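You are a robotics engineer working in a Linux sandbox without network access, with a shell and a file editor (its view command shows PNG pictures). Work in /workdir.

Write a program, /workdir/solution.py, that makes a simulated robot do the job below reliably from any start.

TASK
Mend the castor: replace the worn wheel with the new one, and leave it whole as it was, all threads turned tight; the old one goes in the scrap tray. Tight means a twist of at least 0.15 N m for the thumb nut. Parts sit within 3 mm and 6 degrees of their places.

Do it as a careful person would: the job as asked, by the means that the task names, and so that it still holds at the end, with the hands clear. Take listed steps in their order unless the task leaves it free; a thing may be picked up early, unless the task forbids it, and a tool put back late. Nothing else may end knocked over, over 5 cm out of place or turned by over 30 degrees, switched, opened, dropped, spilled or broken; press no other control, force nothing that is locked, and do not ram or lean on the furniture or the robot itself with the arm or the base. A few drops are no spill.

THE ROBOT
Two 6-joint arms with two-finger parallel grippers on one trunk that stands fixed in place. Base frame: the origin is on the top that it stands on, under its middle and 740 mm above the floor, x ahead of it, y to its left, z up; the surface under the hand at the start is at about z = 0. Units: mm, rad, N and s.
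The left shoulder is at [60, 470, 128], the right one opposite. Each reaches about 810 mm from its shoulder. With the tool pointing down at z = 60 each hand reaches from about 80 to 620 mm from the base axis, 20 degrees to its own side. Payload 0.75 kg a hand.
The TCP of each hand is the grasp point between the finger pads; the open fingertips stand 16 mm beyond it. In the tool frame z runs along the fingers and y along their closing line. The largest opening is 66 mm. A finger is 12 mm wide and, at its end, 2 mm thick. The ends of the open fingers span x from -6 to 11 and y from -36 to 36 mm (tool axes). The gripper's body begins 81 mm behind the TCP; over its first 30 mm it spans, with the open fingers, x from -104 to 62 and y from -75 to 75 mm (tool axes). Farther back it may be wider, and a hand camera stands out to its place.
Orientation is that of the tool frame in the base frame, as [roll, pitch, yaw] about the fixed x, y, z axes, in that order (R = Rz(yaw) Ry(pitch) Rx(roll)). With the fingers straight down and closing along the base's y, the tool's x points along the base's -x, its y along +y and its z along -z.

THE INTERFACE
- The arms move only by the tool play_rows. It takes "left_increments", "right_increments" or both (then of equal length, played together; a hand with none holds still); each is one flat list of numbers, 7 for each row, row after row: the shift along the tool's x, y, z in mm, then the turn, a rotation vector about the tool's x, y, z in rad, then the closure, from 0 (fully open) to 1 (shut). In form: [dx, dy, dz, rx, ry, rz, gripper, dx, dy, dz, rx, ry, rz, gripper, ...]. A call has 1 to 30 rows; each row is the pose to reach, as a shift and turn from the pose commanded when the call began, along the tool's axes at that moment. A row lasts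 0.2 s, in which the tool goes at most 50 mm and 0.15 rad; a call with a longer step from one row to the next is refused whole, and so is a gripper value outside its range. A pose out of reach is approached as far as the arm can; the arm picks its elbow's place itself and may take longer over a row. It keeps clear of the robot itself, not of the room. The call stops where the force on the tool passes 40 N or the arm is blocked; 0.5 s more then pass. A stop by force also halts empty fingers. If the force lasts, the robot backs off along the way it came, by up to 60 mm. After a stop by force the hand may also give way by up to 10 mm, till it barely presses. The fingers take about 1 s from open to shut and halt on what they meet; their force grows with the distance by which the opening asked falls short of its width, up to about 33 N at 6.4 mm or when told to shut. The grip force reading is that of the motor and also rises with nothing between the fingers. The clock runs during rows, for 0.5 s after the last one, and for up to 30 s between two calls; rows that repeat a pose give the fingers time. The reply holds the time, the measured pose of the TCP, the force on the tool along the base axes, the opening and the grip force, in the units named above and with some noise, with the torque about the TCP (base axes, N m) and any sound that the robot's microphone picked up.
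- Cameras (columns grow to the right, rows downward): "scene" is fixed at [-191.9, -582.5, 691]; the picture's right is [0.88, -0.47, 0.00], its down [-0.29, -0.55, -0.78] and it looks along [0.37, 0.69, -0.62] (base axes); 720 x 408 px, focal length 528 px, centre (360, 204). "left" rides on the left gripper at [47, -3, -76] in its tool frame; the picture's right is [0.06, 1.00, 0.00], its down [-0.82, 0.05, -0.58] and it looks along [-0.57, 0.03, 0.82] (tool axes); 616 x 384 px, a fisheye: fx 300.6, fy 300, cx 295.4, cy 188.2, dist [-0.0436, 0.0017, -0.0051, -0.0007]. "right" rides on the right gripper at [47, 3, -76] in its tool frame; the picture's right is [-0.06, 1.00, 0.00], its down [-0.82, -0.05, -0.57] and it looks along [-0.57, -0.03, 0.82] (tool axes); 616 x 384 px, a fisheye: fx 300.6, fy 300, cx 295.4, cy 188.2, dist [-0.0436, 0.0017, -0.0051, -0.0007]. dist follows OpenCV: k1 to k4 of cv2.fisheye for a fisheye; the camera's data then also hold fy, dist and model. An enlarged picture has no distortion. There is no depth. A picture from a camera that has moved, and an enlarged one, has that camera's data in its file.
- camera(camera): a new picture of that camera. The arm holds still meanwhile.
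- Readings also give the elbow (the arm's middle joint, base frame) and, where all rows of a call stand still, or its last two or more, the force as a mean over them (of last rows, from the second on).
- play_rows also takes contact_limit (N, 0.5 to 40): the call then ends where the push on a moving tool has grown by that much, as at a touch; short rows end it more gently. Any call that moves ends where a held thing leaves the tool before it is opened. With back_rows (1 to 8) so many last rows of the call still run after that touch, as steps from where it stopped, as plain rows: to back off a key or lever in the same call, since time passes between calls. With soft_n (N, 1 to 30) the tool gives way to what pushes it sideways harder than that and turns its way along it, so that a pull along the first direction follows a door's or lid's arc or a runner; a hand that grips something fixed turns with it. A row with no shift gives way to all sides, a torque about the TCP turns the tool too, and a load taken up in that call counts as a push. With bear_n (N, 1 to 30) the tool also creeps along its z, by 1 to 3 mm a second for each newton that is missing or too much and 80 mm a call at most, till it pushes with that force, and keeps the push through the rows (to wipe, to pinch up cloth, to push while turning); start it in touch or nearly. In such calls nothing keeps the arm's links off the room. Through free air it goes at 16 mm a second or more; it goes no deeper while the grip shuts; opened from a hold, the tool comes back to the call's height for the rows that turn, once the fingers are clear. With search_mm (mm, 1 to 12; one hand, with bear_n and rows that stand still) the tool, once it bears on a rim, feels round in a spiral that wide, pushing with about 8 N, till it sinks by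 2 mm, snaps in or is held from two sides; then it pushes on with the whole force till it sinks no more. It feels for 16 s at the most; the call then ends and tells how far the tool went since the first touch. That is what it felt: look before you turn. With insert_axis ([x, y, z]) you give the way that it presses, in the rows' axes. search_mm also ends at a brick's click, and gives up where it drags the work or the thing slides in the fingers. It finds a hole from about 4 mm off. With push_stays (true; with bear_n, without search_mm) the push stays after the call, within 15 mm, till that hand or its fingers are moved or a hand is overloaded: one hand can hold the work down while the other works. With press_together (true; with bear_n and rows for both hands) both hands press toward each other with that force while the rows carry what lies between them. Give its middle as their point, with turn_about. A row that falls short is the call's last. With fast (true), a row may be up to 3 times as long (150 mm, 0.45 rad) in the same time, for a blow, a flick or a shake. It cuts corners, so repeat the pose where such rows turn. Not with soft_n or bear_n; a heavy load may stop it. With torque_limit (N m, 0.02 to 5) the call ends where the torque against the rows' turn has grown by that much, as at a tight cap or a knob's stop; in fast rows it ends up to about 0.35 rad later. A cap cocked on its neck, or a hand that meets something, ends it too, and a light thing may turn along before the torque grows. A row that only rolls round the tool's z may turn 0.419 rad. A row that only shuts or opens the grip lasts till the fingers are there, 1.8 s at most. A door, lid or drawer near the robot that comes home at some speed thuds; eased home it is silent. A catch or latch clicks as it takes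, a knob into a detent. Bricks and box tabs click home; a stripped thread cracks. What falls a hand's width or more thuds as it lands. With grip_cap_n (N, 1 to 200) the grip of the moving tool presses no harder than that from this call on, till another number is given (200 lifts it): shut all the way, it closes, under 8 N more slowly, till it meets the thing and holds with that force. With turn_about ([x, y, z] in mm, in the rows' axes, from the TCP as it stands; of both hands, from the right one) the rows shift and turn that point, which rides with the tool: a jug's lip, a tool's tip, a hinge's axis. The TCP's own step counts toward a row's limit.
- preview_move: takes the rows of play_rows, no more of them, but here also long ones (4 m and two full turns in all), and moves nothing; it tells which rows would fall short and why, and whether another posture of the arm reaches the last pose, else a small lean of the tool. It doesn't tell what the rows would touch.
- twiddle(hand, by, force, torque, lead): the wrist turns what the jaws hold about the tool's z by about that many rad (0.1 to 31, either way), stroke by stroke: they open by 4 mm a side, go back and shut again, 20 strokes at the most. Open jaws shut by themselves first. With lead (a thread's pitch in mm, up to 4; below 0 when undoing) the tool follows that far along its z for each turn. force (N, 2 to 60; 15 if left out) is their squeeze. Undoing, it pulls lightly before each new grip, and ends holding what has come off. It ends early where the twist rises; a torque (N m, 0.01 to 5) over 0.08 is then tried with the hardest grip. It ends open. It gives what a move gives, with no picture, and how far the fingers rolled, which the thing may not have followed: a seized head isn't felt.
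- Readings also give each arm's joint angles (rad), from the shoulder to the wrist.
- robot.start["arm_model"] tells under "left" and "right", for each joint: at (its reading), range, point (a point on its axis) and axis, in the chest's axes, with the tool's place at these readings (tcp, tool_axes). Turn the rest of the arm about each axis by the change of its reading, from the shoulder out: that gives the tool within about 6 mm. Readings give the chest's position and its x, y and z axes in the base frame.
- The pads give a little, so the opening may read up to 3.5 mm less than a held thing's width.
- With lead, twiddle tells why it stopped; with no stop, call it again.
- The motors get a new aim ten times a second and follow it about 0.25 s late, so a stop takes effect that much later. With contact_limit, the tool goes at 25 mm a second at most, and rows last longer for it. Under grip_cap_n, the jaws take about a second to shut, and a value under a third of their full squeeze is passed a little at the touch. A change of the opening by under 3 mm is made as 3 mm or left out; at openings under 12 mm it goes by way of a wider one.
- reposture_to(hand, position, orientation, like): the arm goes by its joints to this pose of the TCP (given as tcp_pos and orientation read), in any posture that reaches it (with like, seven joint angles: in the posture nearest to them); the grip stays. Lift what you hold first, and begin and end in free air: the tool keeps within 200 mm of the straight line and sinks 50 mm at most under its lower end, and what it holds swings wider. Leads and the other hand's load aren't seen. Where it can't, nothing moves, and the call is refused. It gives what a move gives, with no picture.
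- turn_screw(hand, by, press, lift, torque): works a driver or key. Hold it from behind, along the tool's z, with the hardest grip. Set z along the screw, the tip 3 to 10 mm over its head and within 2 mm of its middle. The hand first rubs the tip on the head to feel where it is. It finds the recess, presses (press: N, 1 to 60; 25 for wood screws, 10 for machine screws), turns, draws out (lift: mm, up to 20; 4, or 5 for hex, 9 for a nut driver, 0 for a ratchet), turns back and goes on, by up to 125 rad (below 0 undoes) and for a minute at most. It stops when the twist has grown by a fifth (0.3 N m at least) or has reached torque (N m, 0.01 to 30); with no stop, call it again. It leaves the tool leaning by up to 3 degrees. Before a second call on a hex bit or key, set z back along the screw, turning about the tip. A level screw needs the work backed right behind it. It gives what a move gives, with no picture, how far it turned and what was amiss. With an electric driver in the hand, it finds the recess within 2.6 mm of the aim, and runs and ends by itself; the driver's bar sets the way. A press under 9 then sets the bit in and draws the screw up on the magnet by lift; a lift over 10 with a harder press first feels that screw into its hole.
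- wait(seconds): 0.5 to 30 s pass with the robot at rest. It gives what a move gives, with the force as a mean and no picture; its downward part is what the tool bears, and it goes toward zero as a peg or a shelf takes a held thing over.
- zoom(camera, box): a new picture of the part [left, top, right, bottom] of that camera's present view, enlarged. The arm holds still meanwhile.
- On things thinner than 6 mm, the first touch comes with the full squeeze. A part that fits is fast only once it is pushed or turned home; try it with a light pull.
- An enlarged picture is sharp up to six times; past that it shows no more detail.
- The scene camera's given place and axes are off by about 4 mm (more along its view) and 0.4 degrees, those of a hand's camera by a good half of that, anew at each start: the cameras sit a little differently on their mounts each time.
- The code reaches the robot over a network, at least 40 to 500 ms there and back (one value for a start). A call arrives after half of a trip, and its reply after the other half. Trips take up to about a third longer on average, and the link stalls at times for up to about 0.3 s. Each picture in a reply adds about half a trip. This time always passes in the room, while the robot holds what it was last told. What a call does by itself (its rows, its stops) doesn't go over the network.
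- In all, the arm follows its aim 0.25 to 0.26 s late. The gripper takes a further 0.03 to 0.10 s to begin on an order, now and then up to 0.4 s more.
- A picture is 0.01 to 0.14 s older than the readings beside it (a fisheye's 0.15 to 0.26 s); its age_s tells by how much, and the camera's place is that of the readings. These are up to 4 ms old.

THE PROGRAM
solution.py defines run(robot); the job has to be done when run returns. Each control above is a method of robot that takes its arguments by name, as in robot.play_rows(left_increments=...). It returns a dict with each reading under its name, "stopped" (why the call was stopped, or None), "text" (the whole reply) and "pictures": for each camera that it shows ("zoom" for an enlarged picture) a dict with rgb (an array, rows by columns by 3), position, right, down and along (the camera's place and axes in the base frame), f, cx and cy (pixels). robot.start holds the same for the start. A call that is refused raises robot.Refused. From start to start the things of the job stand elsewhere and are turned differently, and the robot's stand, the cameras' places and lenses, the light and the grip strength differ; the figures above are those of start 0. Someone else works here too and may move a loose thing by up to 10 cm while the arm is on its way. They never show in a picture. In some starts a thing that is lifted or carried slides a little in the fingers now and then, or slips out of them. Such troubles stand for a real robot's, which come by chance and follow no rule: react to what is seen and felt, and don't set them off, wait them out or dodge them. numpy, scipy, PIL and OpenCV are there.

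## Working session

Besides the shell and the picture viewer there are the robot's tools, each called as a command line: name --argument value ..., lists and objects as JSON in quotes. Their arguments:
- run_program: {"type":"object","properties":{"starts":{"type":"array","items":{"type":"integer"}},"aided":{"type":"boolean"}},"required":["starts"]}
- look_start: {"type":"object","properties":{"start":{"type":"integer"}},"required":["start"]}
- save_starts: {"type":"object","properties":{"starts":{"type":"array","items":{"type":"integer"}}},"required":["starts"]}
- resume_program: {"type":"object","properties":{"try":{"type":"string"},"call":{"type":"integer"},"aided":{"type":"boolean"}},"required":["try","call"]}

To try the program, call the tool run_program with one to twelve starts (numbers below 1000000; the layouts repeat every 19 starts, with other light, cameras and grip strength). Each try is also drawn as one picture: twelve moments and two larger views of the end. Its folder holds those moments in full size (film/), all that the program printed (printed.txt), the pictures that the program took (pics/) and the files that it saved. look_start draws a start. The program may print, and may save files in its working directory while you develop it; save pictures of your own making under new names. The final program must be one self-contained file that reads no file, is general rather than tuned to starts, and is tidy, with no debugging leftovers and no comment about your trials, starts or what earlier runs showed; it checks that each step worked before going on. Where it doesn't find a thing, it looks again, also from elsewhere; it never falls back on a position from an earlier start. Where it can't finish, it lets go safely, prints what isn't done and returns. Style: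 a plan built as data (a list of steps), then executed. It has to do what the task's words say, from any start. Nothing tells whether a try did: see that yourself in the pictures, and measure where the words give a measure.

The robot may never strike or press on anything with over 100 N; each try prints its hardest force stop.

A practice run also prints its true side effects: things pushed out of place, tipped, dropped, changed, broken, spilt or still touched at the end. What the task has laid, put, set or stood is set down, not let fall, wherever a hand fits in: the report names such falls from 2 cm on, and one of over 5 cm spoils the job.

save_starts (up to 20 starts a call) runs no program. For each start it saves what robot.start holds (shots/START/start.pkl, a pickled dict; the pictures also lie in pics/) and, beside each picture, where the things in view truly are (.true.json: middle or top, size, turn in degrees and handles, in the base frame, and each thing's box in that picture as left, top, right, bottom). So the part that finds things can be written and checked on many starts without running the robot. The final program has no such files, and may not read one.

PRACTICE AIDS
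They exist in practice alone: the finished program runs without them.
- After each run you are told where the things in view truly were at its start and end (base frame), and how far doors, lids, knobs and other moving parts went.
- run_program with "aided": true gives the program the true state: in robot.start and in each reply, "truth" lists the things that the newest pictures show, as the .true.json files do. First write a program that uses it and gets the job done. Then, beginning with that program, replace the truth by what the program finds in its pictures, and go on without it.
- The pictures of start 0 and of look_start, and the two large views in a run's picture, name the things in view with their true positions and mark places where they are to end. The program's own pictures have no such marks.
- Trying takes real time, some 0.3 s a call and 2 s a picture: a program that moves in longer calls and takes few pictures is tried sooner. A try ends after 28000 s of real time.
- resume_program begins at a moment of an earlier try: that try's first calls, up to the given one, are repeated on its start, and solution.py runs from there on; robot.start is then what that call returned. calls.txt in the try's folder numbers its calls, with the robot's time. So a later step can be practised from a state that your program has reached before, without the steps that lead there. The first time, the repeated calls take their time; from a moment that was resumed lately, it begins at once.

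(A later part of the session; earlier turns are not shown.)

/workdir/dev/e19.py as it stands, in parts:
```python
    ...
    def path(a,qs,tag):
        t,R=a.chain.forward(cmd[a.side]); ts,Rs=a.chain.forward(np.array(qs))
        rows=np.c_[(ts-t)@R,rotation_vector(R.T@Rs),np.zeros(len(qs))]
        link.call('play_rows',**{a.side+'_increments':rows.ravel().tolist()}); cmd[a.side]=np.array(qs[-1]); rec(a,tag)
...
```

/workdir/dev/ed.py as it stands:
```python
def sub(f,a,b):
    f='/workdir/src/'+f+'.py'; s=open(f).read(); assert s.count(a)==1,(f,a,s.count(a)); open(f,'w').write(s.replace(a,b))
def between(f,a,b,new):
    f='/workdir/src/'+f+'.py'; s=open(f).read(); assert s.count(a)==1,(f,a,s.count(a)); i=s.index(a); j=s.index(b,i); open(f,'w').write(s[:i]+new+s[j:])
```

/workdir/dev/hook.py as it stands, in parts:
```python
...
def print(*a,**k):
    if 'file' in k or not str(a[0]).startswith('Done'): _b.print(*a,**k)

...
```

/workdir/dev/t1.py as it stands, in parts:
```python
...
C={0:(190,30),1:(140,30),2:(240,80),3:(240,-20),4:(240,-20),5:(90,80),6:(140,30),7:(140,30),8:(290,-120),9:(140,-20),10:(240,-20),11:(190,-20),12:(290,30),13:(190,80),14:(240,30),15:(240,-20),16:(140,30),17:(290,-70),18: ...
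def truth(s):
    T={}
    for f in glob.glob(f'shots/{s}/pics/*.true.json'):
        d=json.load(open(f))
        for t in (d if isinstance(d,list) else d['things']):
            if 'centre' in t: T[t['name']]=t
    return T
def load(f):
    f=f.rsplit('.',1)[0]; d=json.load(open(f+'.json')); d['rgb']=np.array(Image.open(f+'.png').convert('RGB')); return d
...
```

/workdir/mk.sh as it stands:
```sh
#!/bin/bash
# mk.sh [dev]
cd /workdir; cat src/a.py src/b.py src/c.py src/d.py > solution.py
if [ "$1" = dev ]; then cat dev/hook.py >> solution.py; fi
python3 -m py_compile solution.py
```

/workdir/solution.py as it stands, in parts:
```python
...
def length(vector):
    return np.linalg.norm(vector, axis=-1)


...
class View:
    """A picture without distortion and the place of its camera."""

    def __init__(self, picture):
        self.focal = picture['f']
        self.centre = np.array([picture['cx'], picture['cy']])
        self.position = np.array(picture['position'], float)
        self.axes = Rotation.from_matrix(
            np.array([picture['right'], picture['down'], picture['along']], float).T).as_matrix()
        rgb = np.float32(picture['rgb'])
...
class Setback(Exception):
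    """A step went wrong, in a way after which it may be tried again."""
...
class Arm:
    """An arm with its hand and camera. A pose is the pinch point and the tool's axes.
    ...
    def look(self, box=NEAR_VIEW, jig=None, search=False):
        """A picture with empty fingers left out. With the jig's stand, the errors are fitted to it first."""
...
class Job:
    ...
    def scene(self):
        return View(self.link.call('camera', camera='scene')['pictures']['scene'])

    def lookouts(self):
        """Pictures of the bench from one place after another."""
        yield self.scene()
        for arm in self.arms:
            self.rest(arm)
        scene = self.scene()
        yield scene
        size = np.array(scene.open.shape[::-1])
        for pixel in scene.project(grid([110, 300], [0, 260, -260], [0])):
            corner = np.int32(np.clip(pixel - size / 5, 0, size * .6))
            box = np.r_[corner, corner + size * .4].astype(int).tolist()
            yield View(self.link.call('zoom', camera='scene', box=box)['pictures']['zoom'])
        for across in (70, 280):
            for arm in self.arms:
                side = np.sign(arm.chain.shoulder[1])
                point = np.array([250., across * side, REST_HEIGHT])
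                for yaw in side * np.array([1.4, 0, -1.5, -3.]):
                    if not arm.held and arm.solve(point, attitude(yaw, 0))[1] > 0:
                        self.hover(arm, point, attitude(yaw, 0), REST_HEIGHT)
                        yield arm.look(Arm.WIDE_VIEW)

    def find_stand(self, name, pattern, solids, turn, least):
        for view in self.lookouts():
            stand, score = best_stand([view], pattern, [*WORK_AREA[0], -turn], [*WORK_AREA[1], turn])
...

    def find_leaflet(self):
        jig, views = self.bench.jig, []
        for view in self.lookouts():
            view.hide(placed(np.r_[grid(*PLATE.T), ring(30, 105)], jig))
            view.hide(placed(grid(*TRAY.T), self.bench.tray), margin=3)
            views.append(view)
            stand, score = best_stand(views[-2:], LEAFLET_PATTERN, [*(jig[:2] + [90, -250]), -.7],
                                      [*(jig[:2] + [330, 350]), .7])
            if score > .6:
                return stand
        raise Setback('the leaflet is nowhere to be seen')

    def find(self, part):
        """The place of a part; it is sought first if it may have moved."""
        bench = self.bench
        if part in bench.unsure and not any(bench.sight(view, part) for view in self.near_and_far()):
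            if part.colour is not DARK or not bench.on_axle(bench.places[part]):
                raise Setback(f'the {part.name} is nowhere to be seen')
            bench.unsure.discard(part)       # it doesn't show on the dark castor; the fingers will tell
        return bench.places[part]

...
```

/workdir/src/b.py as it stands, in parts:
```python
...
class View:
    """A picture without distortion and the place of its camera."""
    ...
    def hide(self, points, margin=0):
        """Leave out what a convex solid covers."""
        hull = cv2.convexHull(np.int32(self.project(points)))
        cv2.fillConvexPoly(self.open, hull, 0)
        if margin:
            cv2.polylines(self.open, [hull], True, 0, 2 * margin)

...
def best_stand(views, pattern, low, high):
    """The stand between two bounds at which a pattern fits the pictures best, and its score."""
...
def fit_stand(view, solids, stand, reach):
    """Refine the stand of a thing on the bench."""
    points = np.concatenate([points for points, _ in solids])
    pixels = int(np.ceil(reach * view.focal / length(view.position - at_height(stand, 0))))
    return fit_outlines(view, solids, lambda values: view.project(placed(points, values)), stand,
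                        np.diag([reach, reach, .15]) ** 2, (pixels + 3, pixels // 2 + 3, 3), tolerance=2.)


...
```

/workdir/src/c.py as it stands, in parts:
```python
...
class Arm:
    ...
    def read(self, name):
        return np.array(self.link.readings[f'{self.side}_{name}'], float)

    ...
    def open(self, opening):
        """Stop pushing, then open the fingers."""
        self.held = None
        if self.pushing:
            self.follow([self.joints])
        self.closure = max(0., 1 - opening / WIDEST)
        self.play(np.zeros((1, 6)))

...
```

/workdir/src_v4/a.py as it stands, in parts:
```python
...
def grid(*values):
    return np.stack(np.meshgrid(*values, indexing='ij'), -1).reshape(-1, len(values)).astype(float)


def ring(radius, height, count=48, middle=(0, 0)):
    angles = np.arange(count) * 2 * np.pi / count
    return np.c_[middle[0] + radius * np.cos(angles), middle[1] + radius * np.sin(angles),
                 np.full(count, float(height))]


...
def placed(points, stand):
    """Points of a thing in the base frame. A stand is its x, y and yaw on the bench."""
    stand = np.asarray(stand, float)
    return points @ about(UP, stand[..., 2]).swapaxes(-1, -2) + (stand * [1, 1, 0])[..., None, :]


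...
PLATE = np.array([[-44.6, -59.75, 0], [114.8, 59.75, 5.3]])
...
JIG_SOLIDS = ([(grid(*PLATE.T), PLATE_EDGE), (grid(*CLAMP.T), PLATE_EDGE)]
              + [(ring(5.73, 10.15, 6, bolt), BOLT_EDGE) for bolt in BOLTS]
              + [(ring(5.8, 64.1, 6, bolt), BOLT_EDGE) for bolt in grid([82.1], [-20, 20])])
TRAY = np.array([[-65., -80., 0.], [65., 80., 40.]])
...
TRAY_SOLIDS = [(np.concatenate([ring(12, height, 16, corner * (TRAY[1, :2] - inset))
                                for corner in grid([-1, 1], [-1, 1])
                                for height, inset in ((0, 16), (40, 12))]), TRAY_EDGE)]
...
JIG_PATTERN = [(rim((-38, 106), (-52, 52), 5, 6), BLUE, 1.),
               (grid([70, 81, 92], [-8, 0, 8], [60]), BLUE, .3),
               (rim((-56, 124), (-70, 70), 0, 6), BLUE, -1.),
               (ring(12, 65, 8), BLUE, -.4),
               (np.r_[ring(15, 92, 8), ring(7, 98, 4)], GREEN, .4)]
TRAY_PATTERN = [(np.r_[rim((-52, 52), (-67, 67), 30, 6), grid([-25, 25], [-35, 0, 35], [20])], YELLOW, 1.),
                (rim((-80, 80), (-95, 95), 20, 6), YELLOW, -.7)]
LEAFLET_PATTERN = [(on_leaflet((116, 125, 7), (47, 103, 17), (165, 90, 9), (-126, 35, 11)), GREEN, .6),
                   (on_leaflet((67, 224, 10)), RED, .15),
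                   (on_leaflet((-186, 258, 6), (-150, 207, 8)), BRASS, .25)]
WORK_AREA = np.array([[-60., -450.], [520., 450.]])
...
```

View /workdir/v/leaf205.png

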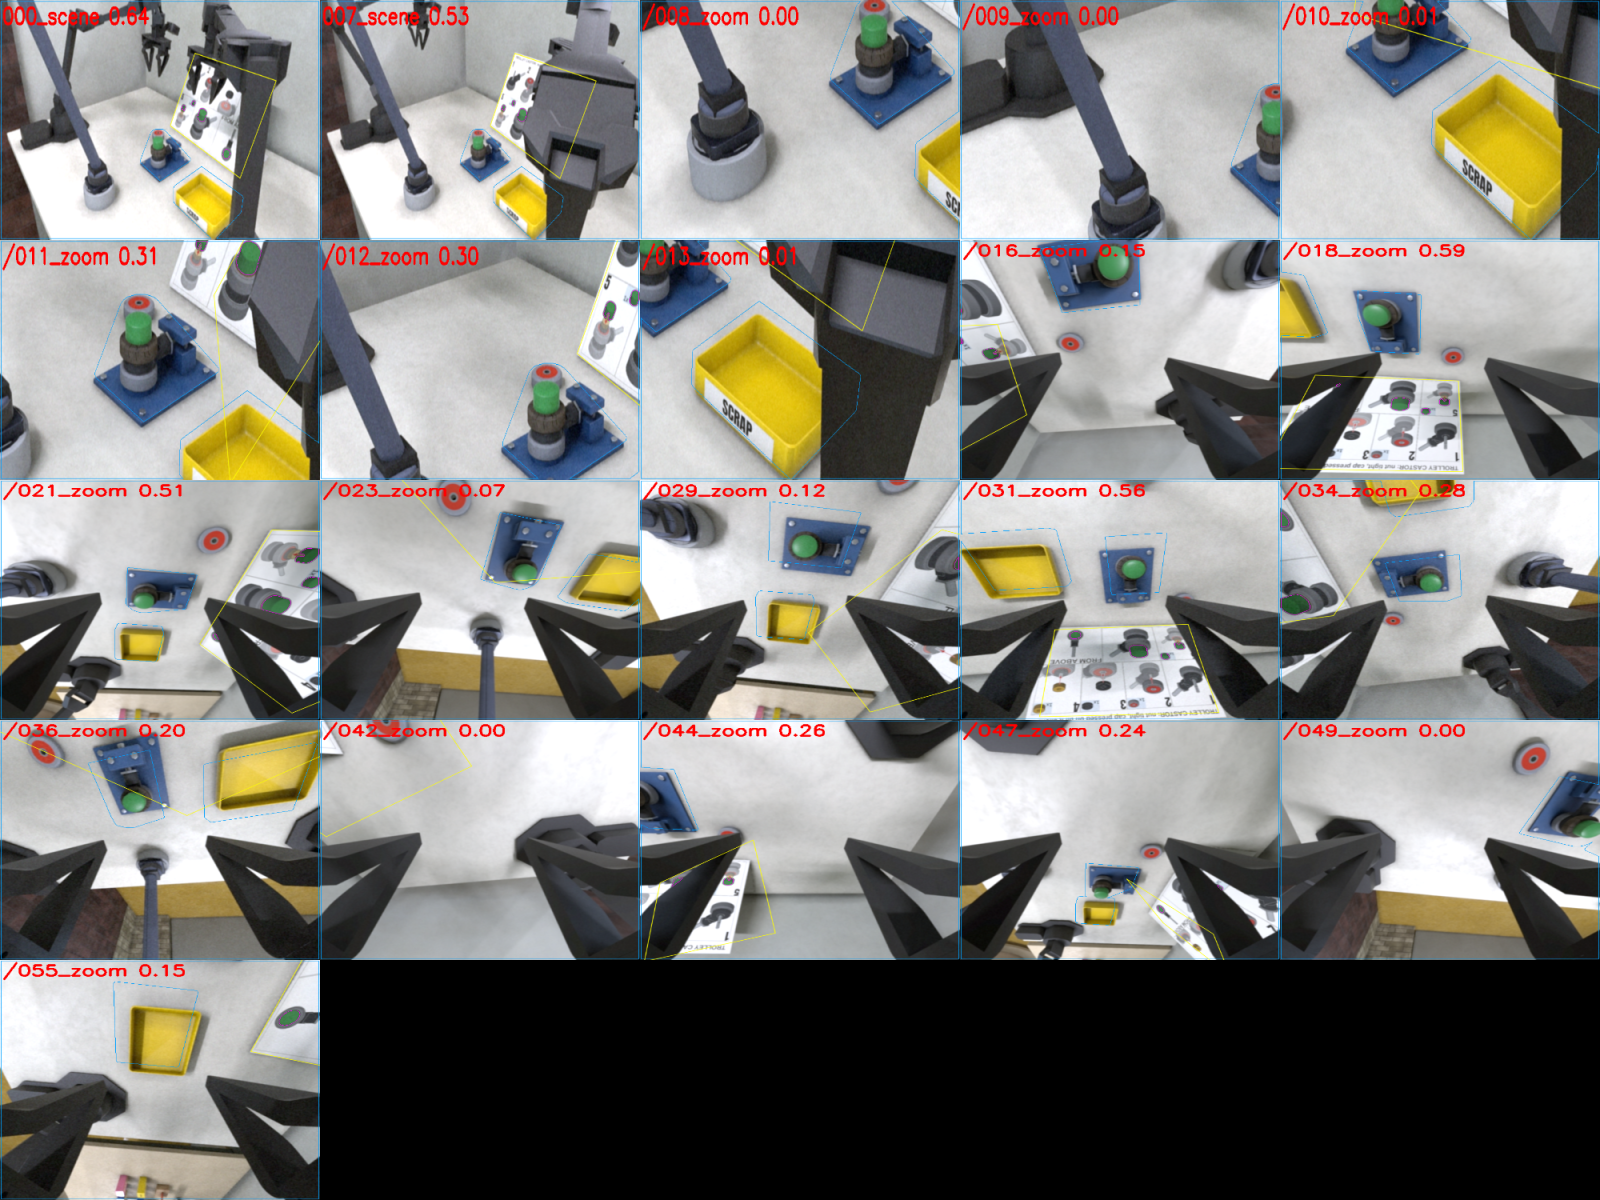

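```bash
cd /workdir && cat > dev/t8.py <<'E'
import sys,re,os
__name__='x'; exec(open('dev/t1.py').read())
from multiprocessing import Pool
R={}
for d in sorted(glob.glob('runs/*_start*')):
    n=int(d.split('/')[1][:3]); s=int(d.split('start')[1])
    fs=sorted(glob.glob(d+'/pics/00[1-9]_scene.png'))
    if n>=25 and fs and os.path.exists(d+'/pics/000_scene.png'): R[s]=(d,fs[0])
def one(s):
    d,f=R[s]; l=s%19; T=truth(l); c=np.array([*C[l],0.])
    v0,v=View(load(d+'/pics/000_scene.png')),View(load(f))
    j,sc=best_stand([v],JIG_PATTERN,[*WORK_AREA[0],-np.pi],[*WORK_AREA[1],np.pi]); ff=fit_stand(v,JIG_SOLIDS,j,12); o=ff.values-c
    tr,sc2=best_stand([v],TRAY_PATTERN,[*WORK_AREA[0],-np.pi/2],[*WORK_AREA[1],np.pi/2]); g=fit_stand(v,TRAY_SOLIDS,tr,12)
    for w in (v0,v):
        w.hide(placed(np.r_[grid(*PLATE.T), ring(30, 105)], ff.values)); w.hide(placed(grid(*TRAY.T), c+o+[0,-240,0]), margin=3)
    L=T.get('leaflet',{'centre':[375,-41],'yaw':-81}); a=np.radians(L['yaw']+90); l0=np.array([L['centre'][0]-96.5*np.cos(a),L['centre'][1]-96.5*np.sin(a),a])
    out='%d L%d cam%s jig %.2f %s tray %.2f %s'%(s,l,v.position.round().astype(int),sc,o[:2].round().astype(int),sc2,(g.values-c-o+[0,240,0])[:2].round().astype(int))
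    for vs in ([v],[v0,v]):
        lf,sc3=best_stand(vs,LEAFLET_PATTERN,[*(c[:2] + [90, -250]), -.7],[*(c[:2] + [330, 350]), .7])
        out+=' | %.2f %s'%(sc3,((lf-l0-o)*[1,1,57]).round().astype(int))
    return out
import multiprocessing as mp
for s in sorted(R): print(one(s),flush=True)
E
nproc; time python3 dev/t8.py
```

```text
2
0 L0 cam[-192 -582  691] jig 1.42 [-1 -7] tray 0.92 [-2 -1] | 0.86 [4 5 0] | 0.86 [4 5 0]
1 L1 cam[-60 133 952] jig 1.60 [5 2] tray 1.00 [2 4] | 0.78 [-3  1  0] | 0.79 [-3  1  0]
2 L2 cam[-54 135 999] jig 1.58 [7 2] tray 1.00 [ 1 -2] | 0.71 [5 0 0] | 0.71 [5 0 0]
3 L3 cam[  39 -189  983] jig 1.57 [8 5] tray 1.00 [0 0] | 0.81 [ 3  1 -1] | 0.81 [ 3  1 -1]
4 L4 cam[-274  321 1399] jig 1.55 [10 -3] tray 1.00 [0 0] | 0.88 [0 1 1] | 0.89 [0 1 1]
5 L5 cam[-188  -57 1129] jig 1.48 [ 8 -4] tray 1.00 [-3  1] | 0.87 [-1 -3  0] | 0.87 [-1 -3  0]
6 L6 cam[-130 -215  930] jig 1.64 [-1 -1] tray 1.00 [1 0] | 0.89 [ 2  2 -1] | 0.90 [ 2  2 -1]
7 L7 cam[-291  214 1271] jig 1.54 [8 1] tray 0.68 [0 0] | 0.93 [ 3 -2  0] | 0.93 [ 3 -2  0]
8 L8 cam[ 143 -801  680] jig 1.21 [2 8] tray 1.00 [ 0 -3] | 0.93 [2 2 1] | 0.93 [2 2 1]
9 L9 cam[-251  274  840] jig 1.53 [-1  3] tray 1.00 [-3  1] | 0.92 [ 3 -6  1] | 0.92 [ 3 -6  1]
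10 L10 cam[-170 -532  748] jig 1.49 [2 8] tray 1.00 [-2 -3] | 0.71 [ 3  4 -1] | 0.92 [6 0 1]
11 L11 cam[-204 -578  707] jig 1.42 [-1  3] tray 0.86 [-1 -3] | 0.78 [6 3 1] | 0.78 [6 3 1]
12 L12 cam[-273 -587  442] jig 1.33 [ 9 10] tray 0.86 [-2 -2] | 0.91 [10 10  0] | 0.92 [10 10  0]
13 L13 cam[-82 -38 957] jig 1.64 [-6  3] tray 1.00 [-1  0] | 0.61 [2 0 0] | 0.62 [2 0 0]
14 L14 cam[-1152 -1026  1386] jig 1.22 [30 13] tray 0.97 [-1 -4] | 0.49 [11  6 -1] | 0.60 [10  3  0]
15 L15 cam[ -11 -209  944] jig 1.59 [2 5] tray 1.00 [ 0 -2] | 0.87 [ 5  0 -1] | 0.88 [ 5  0 -1]
16 L16 cam[-77  26 974] jig 1.66 [-7 -2] tray 1.00 [0 3] | 0.80 [-1 -2  0] | 0.80 [-1 -2  0]
17 L17 cam[ -38   -2 1100] jig 1.63 [4 1] tray 1.00 [3 1] | 0.80 [ 2  0 -1] | 0.81 [ 2  0 -1]
18 L18 cam[-126 -126 1068] jig 1.63 [-4  4] tray 1.00 [ 0 -1] | 0.91 [ 5 -3  0] | 0.91 [ 5 -3  0]
19 L0 cam[ -55  -55 1003] jig 1.60 [ 8 17] tray 1.00 [1 0] | 0.63 [ 2  4 -1] | 0.64 [ 2  4 -1]
20 L1 cam[-86 -87 964] jig 1.56 [7 6] tray 1.00 [0 0] | 0.87 [-1 -3  0] | 0.87 [-1 -3  0]
21 L2 cam[-272  600  645] jig 1.35 [ 3 -2] tray 0.86 [-3 -1] | 0.62 [ 12 -10   0] | 0.63 [ 12 -10   0]
23 L4 cam[-173  -11 1081] jig 1.55 [ 5 -4] tray 1.00 [1 0] | 0.93 [1 2 0] | 0.93 [1 2 0]
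24 L5 cam[-133 -246 1088] jig 1.59 [2 1] tray 1.00 [ 2 -1] | 0.95 [ 3 -1  0] | 0.95 [ 3 -1  0]
26 L7 cam[-273 -289 1283] jig 1.63 [14  8] tray 1.00 [ 0 -2] | 0.92 [4 0 0] | 0.92 [4 1 0]
27 L8 cam[-163  186 1430] jig 1.54 [ 4 -5] tray 1.00 [0 0] | 0.87 [ 1 -2  0] | 0.88 [ 1 -2  0]
29 L10 cam[-68  83 977] jig 1.53 [-6 -6] tray 1.00 [-3  2] | 0.82 [ 0 -2  0] | 0.82 [ 0 -2  0]
100 L5 cam[-233 -124 1121] jig 1.41 [ 1 -1] tray 1.00 [1 0] | 0.92 [ 0 -1  0] | 0.93 [ 0 -1  0]
101 L6 cam[-294   84 1265] jig 1.47 [14  1] tray 0.81 [0 2] | 0.85 [ 0 -1  0] | 0.86 [ 0 -1  0]
102 L7 cam[-208 -302 1300] jig 1.60 [-10 -10] tray 1.00 [2 2] | 0.88 [-1  1  0] | 0.88 [-1  1  0]
103 L8 cam[   4 -166 1108] jig 1.61 [ 7 -1] tray 0.92 [2 0] | 0.82 [ 5 -1  0] | 0.82 [ 5 -1  0]
104 L9 cam[-218  381  797] jig 1.54 [0 1] tray 0.94 [-1 -1] | 0.93 [ 5 -4  0] | 0.93 [ 5 -4  0]
105 L10 cam[  56 -277  981] jig 1.65 [-5 10] tray 1.00 [ 1 -1] | 0.89 [ 2 -1  0] | 0.90 [ 2  1 -1]
106 L11 cam[-426 -607 1051] jig 1.48 [6 5] tray 1.00 [-3 -3] | 0.89 [3 1 1] | 0.89 [3 1 1]
107 L12 cam[-199 -535  637] jig 1.35 [2 5] tray 1.00 [-3 -1] | 0.93 [ 3  5 -1] | 0.93 [ 3  5 -1]
108 L13 cam[-37  48 973] jig 1.69 [4 1] tray 1.00 [2 2] | 0.84 [ 3 -1 -1] | 0.84 [ 3 -1 -1]
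109 L14 cam[-190 -379  813] jig 1.50 [-3  3] tray 1.00 [-2 -2] | 0.95 [ 6  2 -1] | 0.95 [ 6  2 -1]
110 L15 cam[ -73  233 1255] jig 1.62 [ 2 -3] tray 1.00 [1 0] | 0.86 [ 1  0 -1] | 0.87 [ 1  0 -1]
111 L16 cam[-287 -125 1268] jig 1.27 [2 0] tray 1.00 [0 2] | 0.92 [ 0 -2  0] | 0.92 [ 0 -2  0]
112 L17 cam[ -58 -187  941] jig 1.57 [-3  7] tray 1.00 [0 1] | 0.82 [ 2  0 -1] | 0.82 [ 2  0 -1]
113 L18 cam[-181 -602  733] jig 1.46 [ 4 -1] tray 0.46 [-4 -1] | 0.70 [5 0 1] | 0.82 [2 3 0]
114 L0 cam[-75 -25 999] jig 1.61 [ 2 -3] tray 1.00 [1 2] | 0.78 [ 0  2 -1] | 0.78 [ 0  2 -1]
115 L1 cam[-71 228 927] jig 1.60 [5 0] tray 1.00 [ 2 -1] | 0.80 [ 3 -1  0] | 0.80 [ 3 -1  0]
116 L2 cam[-181  -39 1418] jig 1.64 [-1  2] tray 1.00 [2 2] | 0.94 [ 0  2 -1] | 0.95 [ 0  2 -1]
117 L3 cam[  17 -109  987] jig 1.64 [0 1] tray 1.00 [0 2] | 0.57 [-1  1 -1] | 0.57 [0 1 0]
119 L5 cam[-172 -234 1129] jig 1.60 [7 8] tray 1.00 [ 0 -2] | 0.88 [ 3 -1  0] | 0.88 [ 3 -1  0]
120 L6 cam[-101   19  965] jig 1.61 [-4 -2] tray 1.00 [2 3] | 0.77 [-2  0 -1] | 0.77 [-2  0 -1]
121 L7 cam[-144  206  938] jig 1.60 [-9 -4] tray 1.00 [-1  4] | 0.89 [-2 -3  0] | 0.89 [-2 -3  0]
122 L8 cam[ -80   52 1092] jig 1.59 [ 3 -1] tray 1.00 [1 1] | 0.86 [ 1 -1  1] | 0.86 [ 1 -1  1]
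123 L9 cam[-101 -188  956] jig 1.58 [-6 -2] tray 1.00 [0 1] | 0.94 [0 1 0] | 0.94 [0 1 0]
124 L10 cam[ -29 -456  876] jig 1.52 [-1  3] tray 1.00 [ 2 -1] | 0.93 [3 3 1] | 0.94 [3 3 1]
125 L11 cam[ -60   -3 1012] jig 1.63 [ -3 -12] tray 1.00 [1 1] | 0.68 [ 0  1 -1] | 0.68 [ 0 -1 -1]
126 L12 cam[-73 -57 961] jig 1.56 [2 0] tray 1.00 [-2  1] | 0.89 [3 0 0] | 0.90 [3 0 0]
127 L13 cam[ -18 -172 1069] jig 1.63 [3 6] tray 1.00 [2 0] | 0.80 [ 1  2 -1] | 0.80 [ 1  2 -1]
128 L14 cam[ 18 484 704] jig 1.50 [3 5] tray 0.92 [1 2] | 0.86 [ 4 -2 -1] | 0.93 [ 2  2 -1]
129 L15 cam[-195  -11 1258] jig 1.59 [-5  2] tray 1.00 [-1  2] | 0.87 [ 2 -1 -1] | 0.88 [ 2 -1 -1]
130 L16 cam[-77 210 942] jig 1.60 [4 0] tray 1.00 [1 1] | 0.82 [ 2 -2  0] | 0.82 [ 2 -2  0]
131 L17 cam[  167 -1073   837] jig 1.05 [ 1 -3] tray 0.89 [ 1 -3] | 0.83 [ 1  6 -1] | 0.83 [ 1  6 -1]
132 L18 cam[  90 -365  934] jig 1.60 [5 3] tray 0.90 [-2 -2] | 0.86 [ 4 -1  1] | 0.86 [ 4 -1  1]
133 L0 cam[-60  76 999] jig 1.64 [-2  4] tray 1.00 [0 3] | 0.82 [-1  1 -1] | 0.82 [-1  1 -1]
134 L1 cam[-124  497  750] jig 1.49 [-1 -9] tray 0.87 [ 0 -2] | 0.89 [ 3 -4  0] | 0.90 [ 3 -4  0]
135 L2 cam[-171 -220 1043] jig 1.59 [-1  3] tray 1.00 [0 0] | 0.95 [ 4  3 -1] | 0.95 [ 4  3 -1]
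136 L3 cam[-33  32 969] jig 1.66 [ 6 -3] tray 1.00 [1 0] | 0.80 [ 4 -2  1] | 0.80 [ 4 -2  1]
200 L10 cam[  68   -1 1020] jig 1.63 [-6  2] tray 1.00 [0 3] | 0.79 [-1 -3 -1] | 0.79 [-1 -3 -1]
201 L11 cam[ -64   68 1007] jig 1.61 [-2  2] tray 1.00 [1 0] | 0.78 [ 3 -4  1] | 0.78 [ 3 -1  1]
202 L12 cam[-59 384 870] jig 1.49 [13 -6] tray 0.99 [ 0 -1] | 0.75 [ 5 -2  0] | 0.86 [4 0 0]
203 L13 cam[-156   55 1021] jig 1.63 [1 4] tray 1.00 [0 1] | 0.94 [2 0 0] | 0.94 [2 0 0]
204 L14 cam[ 15 -91 966] jig 1.62 [ 7 -2] tray 1.00 [2 0] | 0.80 [ 3 -1  1] | 0.81 [ 3 -1  1]
205 L15 cam[-265 -617  508] jig 1.36 [-11  -6] tray 0.89 [-4 -1] | 0.53 [-3  2 -1] | 0.68 [2 2 0]
206 L16 cam[-128  488  772] jig 1.49 [ 4 -7] tray 0.90 [ 1 -2] | 0.90 [ 7 -3  0] | 0.90 [ 7 -3  0]
207 L17 cam[  -2  -27 1100] jig 1.59 [-9 -6] tray 1.00 [1 1] | 0.89 [-1  1 -1] | 0.89 [-1  1 -1]
208 L18 cam[  4  21 933] jig 1.62 [8 7] tray 1.00 [0 0] | 0.79 [ 5 -1  0] | 0.80 [ 5 -1  0]
209 L0 cam[-170 -128  959] jig 1.60 [-1 -3] tray 1.00 [ 0 -1] | 0.89 [ 3  2 -1] | 0.89 [ 3  2 -1]
210 L1 cam[-234 -531  708] jig 1.49 [ -1 -14] tray 1.00 [-3  1] | 0.80 [0 1 1] | 0.80 [0 1 1]
211 L2 cam[-158  -30  967] jig 1.56 [-6  2] tray 1.00 [-2  1] | 0.96 [4 0 0] | 0.96 [4 0 0]
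real	1m38.290s
user	1m35.679s
sys	0m0.659s
```

```bash
cd /workdir && python3 - <<'E'
import sys; sys.path.insert(0,'dev')
from ed import *
between('d',"    def find_leaflet(self):","    def find(self, part):",'''    def find_leaflet(self):
        """The arms may hide much of it, so pictures from the same place are taken together."""
        jig = self.bench.jig
        views = [View(self.link.robot.start['pictures']['scene'])]
        for view in self.lookouts():
            views.append(view)
            together = [each for each in views if length(each.position - view.position) < 1]
            for each in together:
                each.hide(placed(np.r_[grid(*PLATE.T), ring(30, 105)], jig))
                each.hide(placed(grid(*TRAY.T), self.bench.tray), margin=3)
            stand, score = best_stand(together, LEAFLET_PATTERN, [*(jig[:2] + [90, -250]), -.7],
                                      [*(jig[:2] + [330, 350]), .7])
            if score > max(.42, .66 - .03 * len(views)):
                return stand
        raise Setback('the leaflet is nowhere to be seen')

''')
sub('d',"""                        yield arm.look(Arm.WIDE_VIEW)

    def find_stand""","""                        yield arm.look(Arm.WIDE_VIEW)
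                yield self.scene()

    def find_stand""")
E
./mk.sh; grep -n -A22 "def lookouts" solution.py; for s in 200 208; do echo; ls runs/042_start$s/pics | wc -l; done; awk 'NR>=1' runs/042_start208/calls.txt | sed -n 40,130p | tr '\n' ';' | sed 's/ s play_rows/p/g; s/ s zoom/Z/g; s/ s camera/C/g'
```

```text
1181:    def lookouts(self):
1182-        """Pictures of the bench from one place after another."""
1183-        yield self.scene()
1184-        for arm in self.arms:
1185-            self.rest(arm)
1186-        scene = self.scene()
1187-        yield scene
1188-        size = np.array(scene.open.shape[::-1])
1189-        for pixel in scene.project(grid([110, 300], [0, 260, -260], [0])):
1190-            corner = np.int32(np.clip(pixel - size / 5, 0, size * .6))
1191-            box = np.r_[corner, corner + size * .4].astype(int).tolist()
1192-            yield View(self.link.call('zoom', camera='scene', box=box)['pictures']['zoom'])
1193-        for across in (70, 280):
1194-            for arm in self.arms:
1195-                side = np.sign(arm.chain.shoulder[1])
1196-                point = np.array([250., across * side, REST_HEIGHT])
1197-                for yaw in side * np.array([1.4, 0, -1.5, -3.]):
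1198-                    if not arm.held and arm.solve(point, attitude(yaw, 0))[1] > 0:
1199-                        self.hover(arm, point, attitude(yaw, 0), REST_HEIGHT)
1200-                        yield arm.look(Arm.WIDE_VIEW)
1201-                yield self.scene()
1202-
1203-    def find_stand(self, name, pattern, solids, turn, least):

134

122
40 72.1p;41 73.1p;42 74.2p;43 75.2p;44 76.2p;45 77.3p;46 78.3p;47 79.6p;48 82.8p;49 84.0p;50 87.5p;51 88.5p;52 89.5p;53 90.6p;54 91.6p;55 92.7p;56 93.7p;57 95.0p;58 98.2p;59 99.2p;60 102.4p;61 103.5p;62 104.5p;63 105.5p;64 106.6p;65 107.6p;66 108.7p;67 109.7p;68 111.0p;69 114.2p;70 115.2p;71 118.5p;72 119.5p;73 120.5p;74 121.8p;75 125.0p;76 126.1p;77 129.3p;78 130.3p;79 131.4p;80 132.6p;81 135.9p;82 136.9p;83 140.3p;84 141.4p;85 142.4p;86 143.6p;87 146.9p;88 148.1p;89 151.6p;90 152.6p;91 153.8p;92 157.1p;93 158.5p;94 161.8p;95 162.8p;96 163.8p;97 165.1p;98 168.3p;99 169.8p;100 173.0p;101 174.0p;102 175.1p;103 176.1p;104 177.2p;105 178.2p;106 179.5p;107 182.7p;108 184.6p;109 187.3p;110 188.4p;111 188.5Z;112 193.5p;113 197.9p;114 200.0p;115 200.1Z;116 203.1p;117 204.2p;118 205.2p;119 207.9p;120 209.1p;121 211.2p;122 214.6p;123 217.7p;124 218.7p;125 218.8Z;126 221.8p;127 223.1p;128 226.5p;129 228.6p;130 230.8p;
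```

View /workdir/runs/042_start200/film.png

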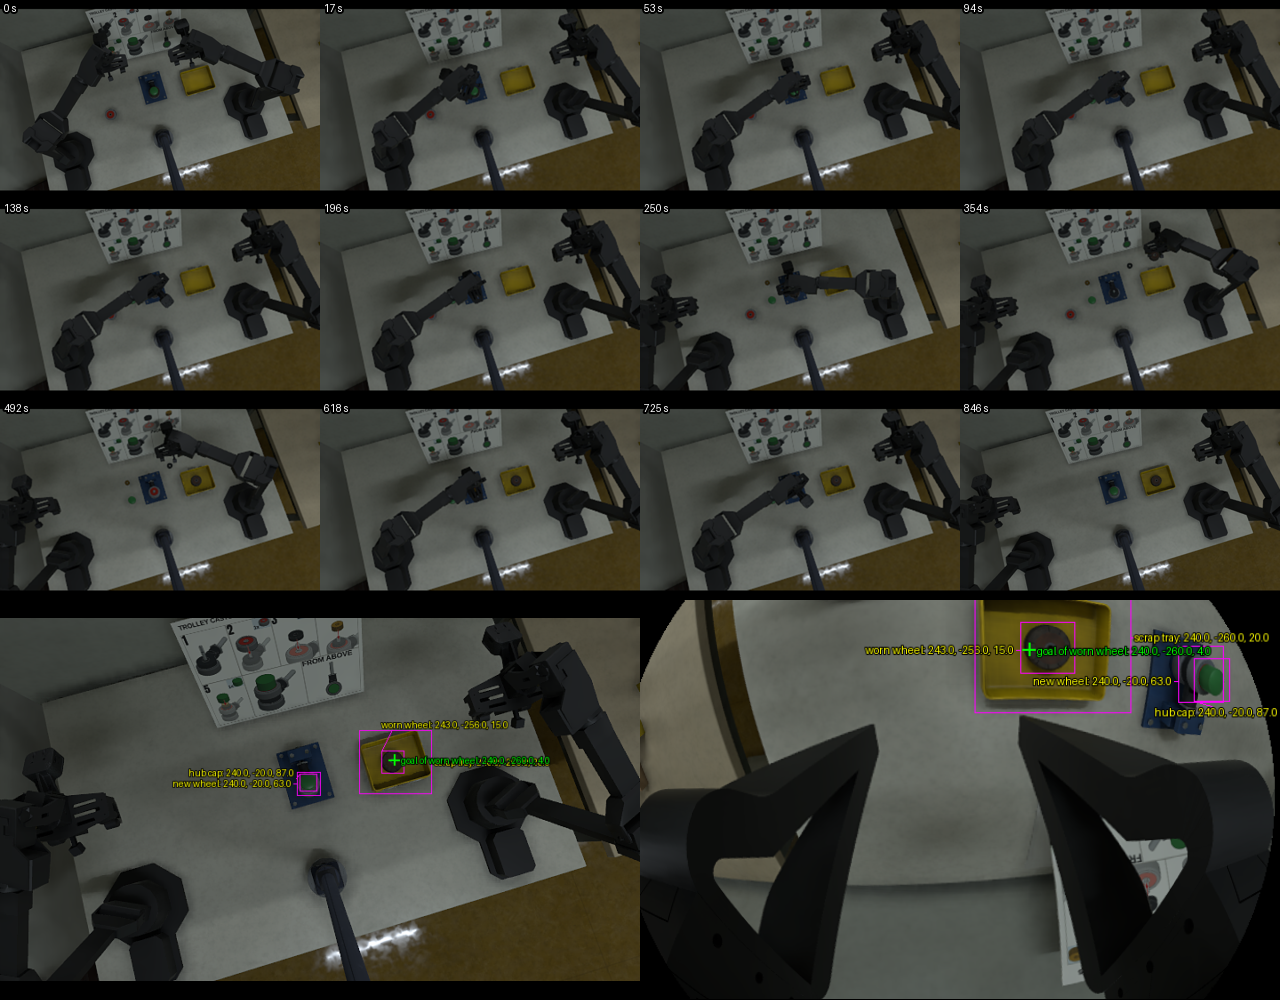

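```bash
cd /workdir && cat > dev/sheet_run.py <<'E'
import sys,glob,cv2,numpy as np
d,a,b,out=sys.argv[1],int(sys.argv[2]),int(sys.argv[3]),sys.argv[4]
step=int(sys.argv[5]) if len(sys.argv)>5 else 1
T={int(l.split()[0]):l.split()[1] for l in open(d+'/calls.txt') if l.split()[0].isdigit()}
fs=[f for f in sorted(glob.glob(d+'/pics/*.png')) if a<=int(f.split('/')[-1].split('_')[0])<=b][::step]
ims=[]
for f in fs:
    n=int(f.split('/')[-1].split('_')[0]); im=cv2.resize(cv2.imread(f),(240,200),interpolation=cv2.INTER_AREA); im=np.uint8(np.clip(im*(190/np.percentile(im,85)),0,255))
    cv2.putText(im,'%d %ss'%(n-1,T.get(n-1,'')),(3,16),0,.55,(0,0,255),2); ims.append(im)
c=6; ims+=[ims[0]*0]*(-len(ims)%c)
cv2.imwrite(out,np.vstack([np.hstack(ims[i:i+c]) for i in range(0,len(ims),c)])); print(len(fs))
E
awk '$2>270 && $2<480' runs/042_start200/calls.txt | tr '\n' ';' | sed 's/ s play_rows/p/g; s/ s zoom/Z/g; s/ s camera/C/g'; echo; python3 dev/sheet_run.py runs/042_start200 140 250 v/s200.png; python3 dev/sheet_run.py runs/042_start208 105 150 v/s208.png
```

```text
117 273.5p;118 274.1Z;119 277.6p;120 279.1p;121 279.7Z;122 282.1p;123 283.5p;124 283.9Z;125 285.6p;126 288.5p;127 290.4p;128 294.6p;129 297.2p;130 298.6p;131 299.1Z;132 304.8p;133 306.5p;134 306.9Z;135 309.6p;136 310.1Z;137 312.2p;138 316.1p;139 317.5p;140 319.4p;141 324.8p;142 329.1p;143 331.8p;144 335.6p;145 337.0p;146 338.4p;147 342.1p;148 345.7p;149 346.1Z;150 348.8p;151 350.0p;152 350.4Z;153 353.6p;154 355.0p;155 355.5Z;156 357.1p;157 360.1p;158 361.9p;159 365.6p;160 369.0p;161 372.8p;162 373.2Z;163 376.3p;164 380.1p;165 381.5p;166 383.0p;167 386.8p;168 387.3Z;169 391.1p;170 394.6p;171 396.2p;172 396.6Z;173 399.6p;174 400.1Z;175 401.8p;176 404.6p;177 406.0p;178 407.4p;179 409.2p;180 412.9p;181 414.2p;182 417.3p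;183 417.8Z;184 420.2p;185 422.0p;186 422.4Z;187 425.4p;188 426.9p;189 427.4Z;190 429.1p;191 432.1p;192 434.0p;193 437.5p;194 440.9p;195 446.3p;196 446.7Z;197 449.2p;198 450.6p;199 451.2Z;200 453.4p;201 454.8p;202 456.2p;203 457.6p;204 458.9p;205 460.4p;206 461.9p;207 464.3p;208 466.6p;209 476.2p;210 476.7Z;211 478.3p;212 479.7p;
19
2
```

View /workdir/v/s200.png

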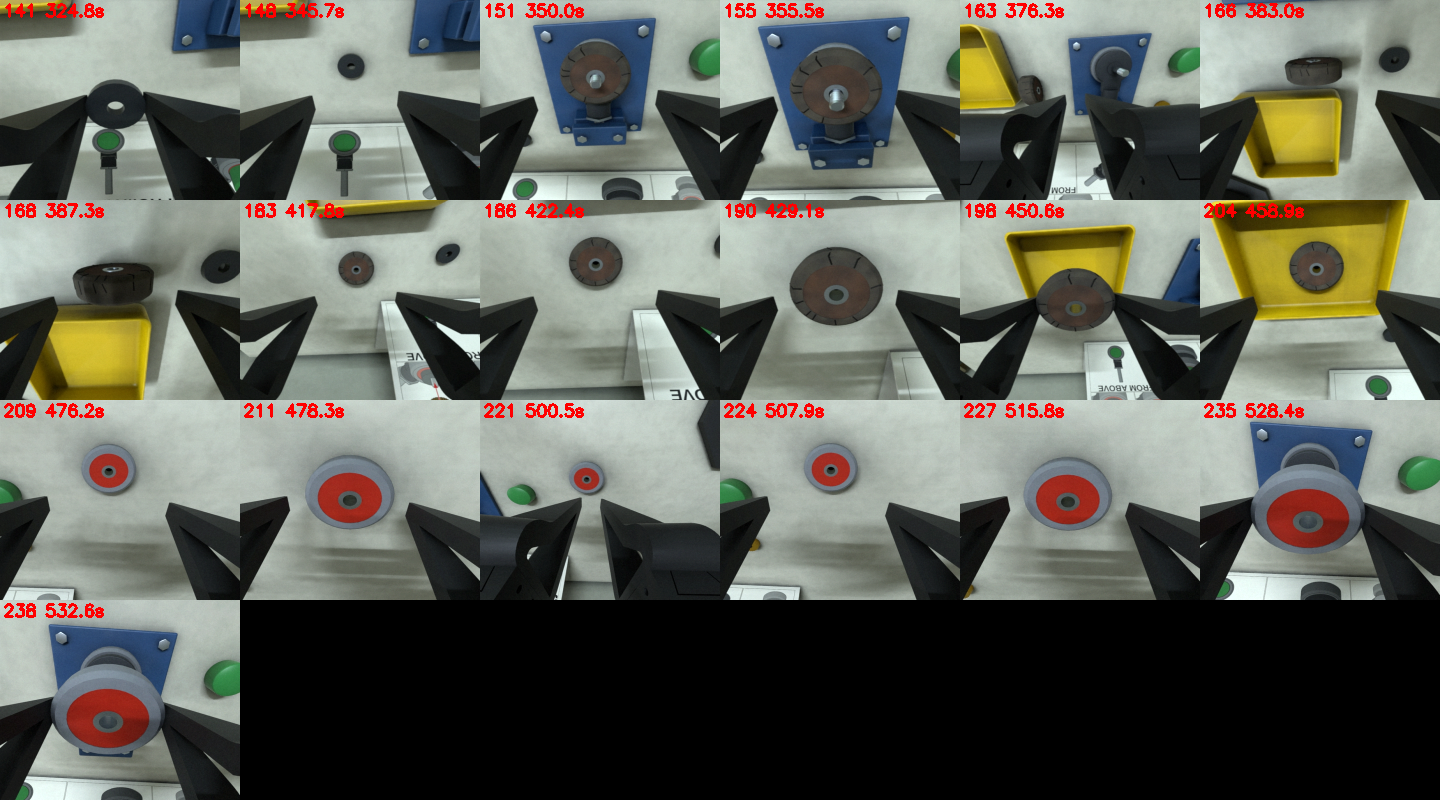

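```bash
cd /workdir && python3 dev/sheet_run.py runs/042_start200 115 140 v/s200a.png; python3 dev/sheet_run.py runs/042_start208 28 135 v/s208.png; python3 - <<'E'
import cv2,numpy as np
cv2.imwrite('/workdir/v/s2.png',np.vstack([cv2.imread('/workdir/v/s200a.png'),cv2.imread('/workdir/v/s208.png')]))
E
ls runs/042_start208/pics | tr '\n' ' ' | sed 's/[0-9]*_[a-z]*.json //g'; ls runs/042_start208/film
```

```text
4
4
000_left.png 000_right.png 000_scene.png 004_scene.png 005_scene.png 006_scene.png 007_scene.png 010_zoom.png 012_zoom.png 014_zoom.png 018_zoom.png 021_zoom.png 023_zoom.png 027_zoom.png 029_zoom.png 037_zoom.png 045_zoom.png 049_zoom.png 137_zoom.png 142_zoom.png 153_zoom.png 163_zoom.png 169_zoom.png 173_zoom.png 175_zoom.png 182_zoom.png 188_zoom.png 192_zoom.png 194_zoom.png 201_zoom.png 207_zoom.png 212_zoom.png 215_zoom.png 224_zoom.png 227_zoom.png 239_zoom.png 243_zoom.png 249_zoom.png 252_zoom.png 260_zoom.png 262_zoom.png 270_zoom.png 274_zoom.png 277_zoom.png 279_zoom.png 287_zoom.png 289_zoom.png 298_zoom.png 300_zoom.png 305_zoom.png 309_zoom.png 379_zoom.png 383_zoom.png 386_zoom.png 395_zoom.png 399_zoom.png 403_zoom.png 408_zoom.png 412_zoom.png 414_zoom.png 428_zoom.png 00_0s.png
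01_15s.png
02_42s.png
03_78s.png
04_115s.png
05_147s.png
06_211s.png
07_270s.png
08_383s.png
09_537s.png
10_598s.png
11_677s.png
```

```bash
cd /workdir && python3 dev/sheet_run.py runs/042_start208 44 200 v/s208.png
```

```text
13
```

View /workdir/v/s208.png

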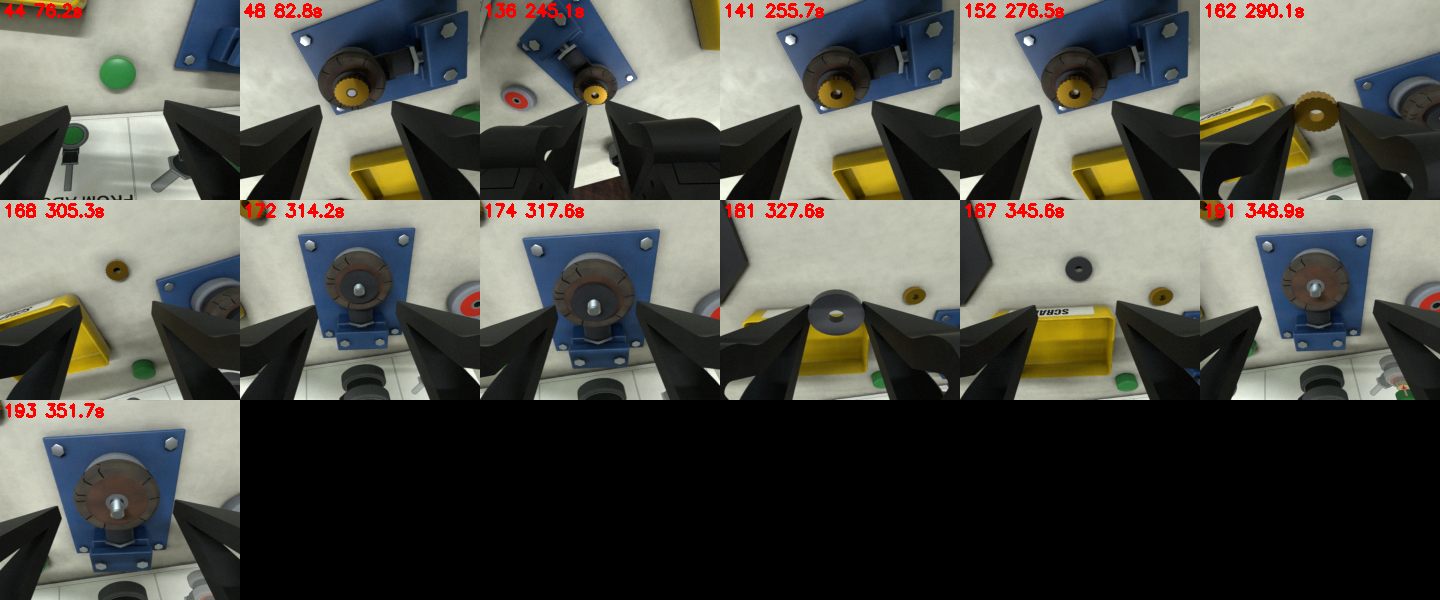

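```bash
cd /workdir && ./mk.sh dev && echo ok
```

```text
ok
```

run_program --starts '[205,208]' --aided true

```text
start 205: the program ran to its end; ended at 620 s after 352 calls; force stops 0; side effects: none; picture: runs/043_start205/film.png
truly, at the start (base frame, mm): new wheel middle [364.0, 126.0, 11.0], turned 131.0 degrees; hub cap middle [240.0, -20.0, 87.0], turned -90.0 degrees; worn wheel middle [240.0, -20.0, 63.0], turned -90.0 degrees; scrap tray top [240.0, -260.0, 4.0], turned -90.0 degrees; scrap tray middle [240.0, -260.0, 20.0], turned -90.0 degrees; leaflet middle [551.0, -58.0, 133.0], turned -94.0 degrees
truly, at the end (base frame, mm): new wheel middle [240.0, -21.0, 63.0], turned 131.0 degrees; hub cap middle [240.0, -20.0, 89.0], turned -89.0 degrees; worn wheel middle [232.0, -259.0, 15.0], turned -90.0 degrees; scrap tray top [240.0, -260.0, 4.0], turned -90.0 degrees; scrap tray middle [240.0, -260.0, 20.0], turned -90.0 degrees
Setback (fit the spacer): the spacer is not where it was expected
The thumb nut has taken a twist of 0.36 N m
calls 352 robot time 620.2 real 314

start 208: the program ran to its end; ended at 597 s after 334 calls; force stops 0; side effects: none; picture: runs/043_start208/film.png
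truly, at the start (base frame, mm): new wheel middle [293.0, 73.0, 11.0], turned -154.0 degrees; hub cap middle [240.0, -70.0, 87.0], turned -90.0 degrees; worn wheel middle [240.0, -70.0, 63.0], turned -90.0 degrees; scrap tray top [240.0, -310.0, 4.0], turned -90.0 degrees; leaflet middle [516.0, -105.0, 133.0], turned -79.0 degrees; scrap tray middle [240.0, -310.0, 20.0], turned -90.0 degrees
truly, at the end (base frame, mm): new wheel middle [240.0, -70.0, 63.0], turned 0.0 degrees; hub cap middle [240.0, -70.0, 87.0], turned -79.0 degrees; worn wheel middle [239.0, -308.0, 15.0], turned -90.0 degrees; scrap tray top [240.0, -310.0, 4.0], turned -90.0 degrees; scrap tray middle [240.0, -310.0, 20.0], turned -90.0 degrees
The thumb nut has taken a twist of 0.47 N m
calls 334 robot time 597.4 real 321
```

save_starts --starts '[300,301,302,303,304,305,306,307,308,309,310,311,312,313,314,315,316,317,318,319]'

```text
shots/300: start.pkl, pics/000_scene.true.json, pics/000_right.true.json, pics/000_left.true.json
shots/301: start.pkl, pics/000_scene.true.json, pics/000_right.true.json, pics/000_left.true.json
shots/302: start.pkl, pics/000_scene.true.json, pics/000_right.true.json, pics/000_left.true.json
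shots/303: start.pkl, pics/000_scene.true.json, pics/000_right.true.json, pics/000_left.true.json
shots/304: start.pkl, pics/000_scene.true.json, pics/000_right.true.json, pics/000_left.true.json
shots/305: start.pkl, pics/000_scene.true.json, pics/000_right.true.json, pics/000_left.true.json
shots/306: start.pkl, pics/000_scene.true.json, pics/000_right.true.json, pics/000_left.true.json
shots/307: start.pkl, pics/000_scene.true.json, pics/000_right.true.json, pics/000_left.true.json
shots/308: start.pkl, pics/000_scene.true.json, pics/000_right.true.json, pics/000_left.true.json
shots/309: start.pkl, pics/000_scene.true.json, pics/000_right.true.json, pics/000_left.true.json
shots/310: start.pkl, pics/000_scene.true.json, pics/000_right.true.json, pics/000_left.true.json
shots/311: start.pkl, pics/000_scene.true.json, pics/000_right.true.json, pics/000_left.true.json
shots/312: start.pkl, pics/000_scene.true.json, pics/000_right.true.json, pics/000_left.true.json
shots/313: start.pkl, pics/000_scene.true.json, pics/000_right.true.json, pics/000_left.true.json
shots/314: start.pkl, pics/000_scene.true.json, pics/000_right.true.json, pics/000_left.true.json
shots/315: start.pkl, pics/000_scene.true.json, pics/000_right.true.json, pics/000_left.true.json
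shots/316: start.pkl, pics/000_scene.true.json, pics/000_right.true.json, pics/000_left.true.json
shots/317: start.pkl, pics/000_scene.true.json, pics/000_right.true.json, pics/000_left.true.json
shots/318: start.pkl, pics/000_scene.true.json, pics/000_right.true.json, pics/000_left.true.json
shots/319: start.pkl, pics/000_scene.true.json, pics/000_right.true.json, pics/000_left.true.json
```

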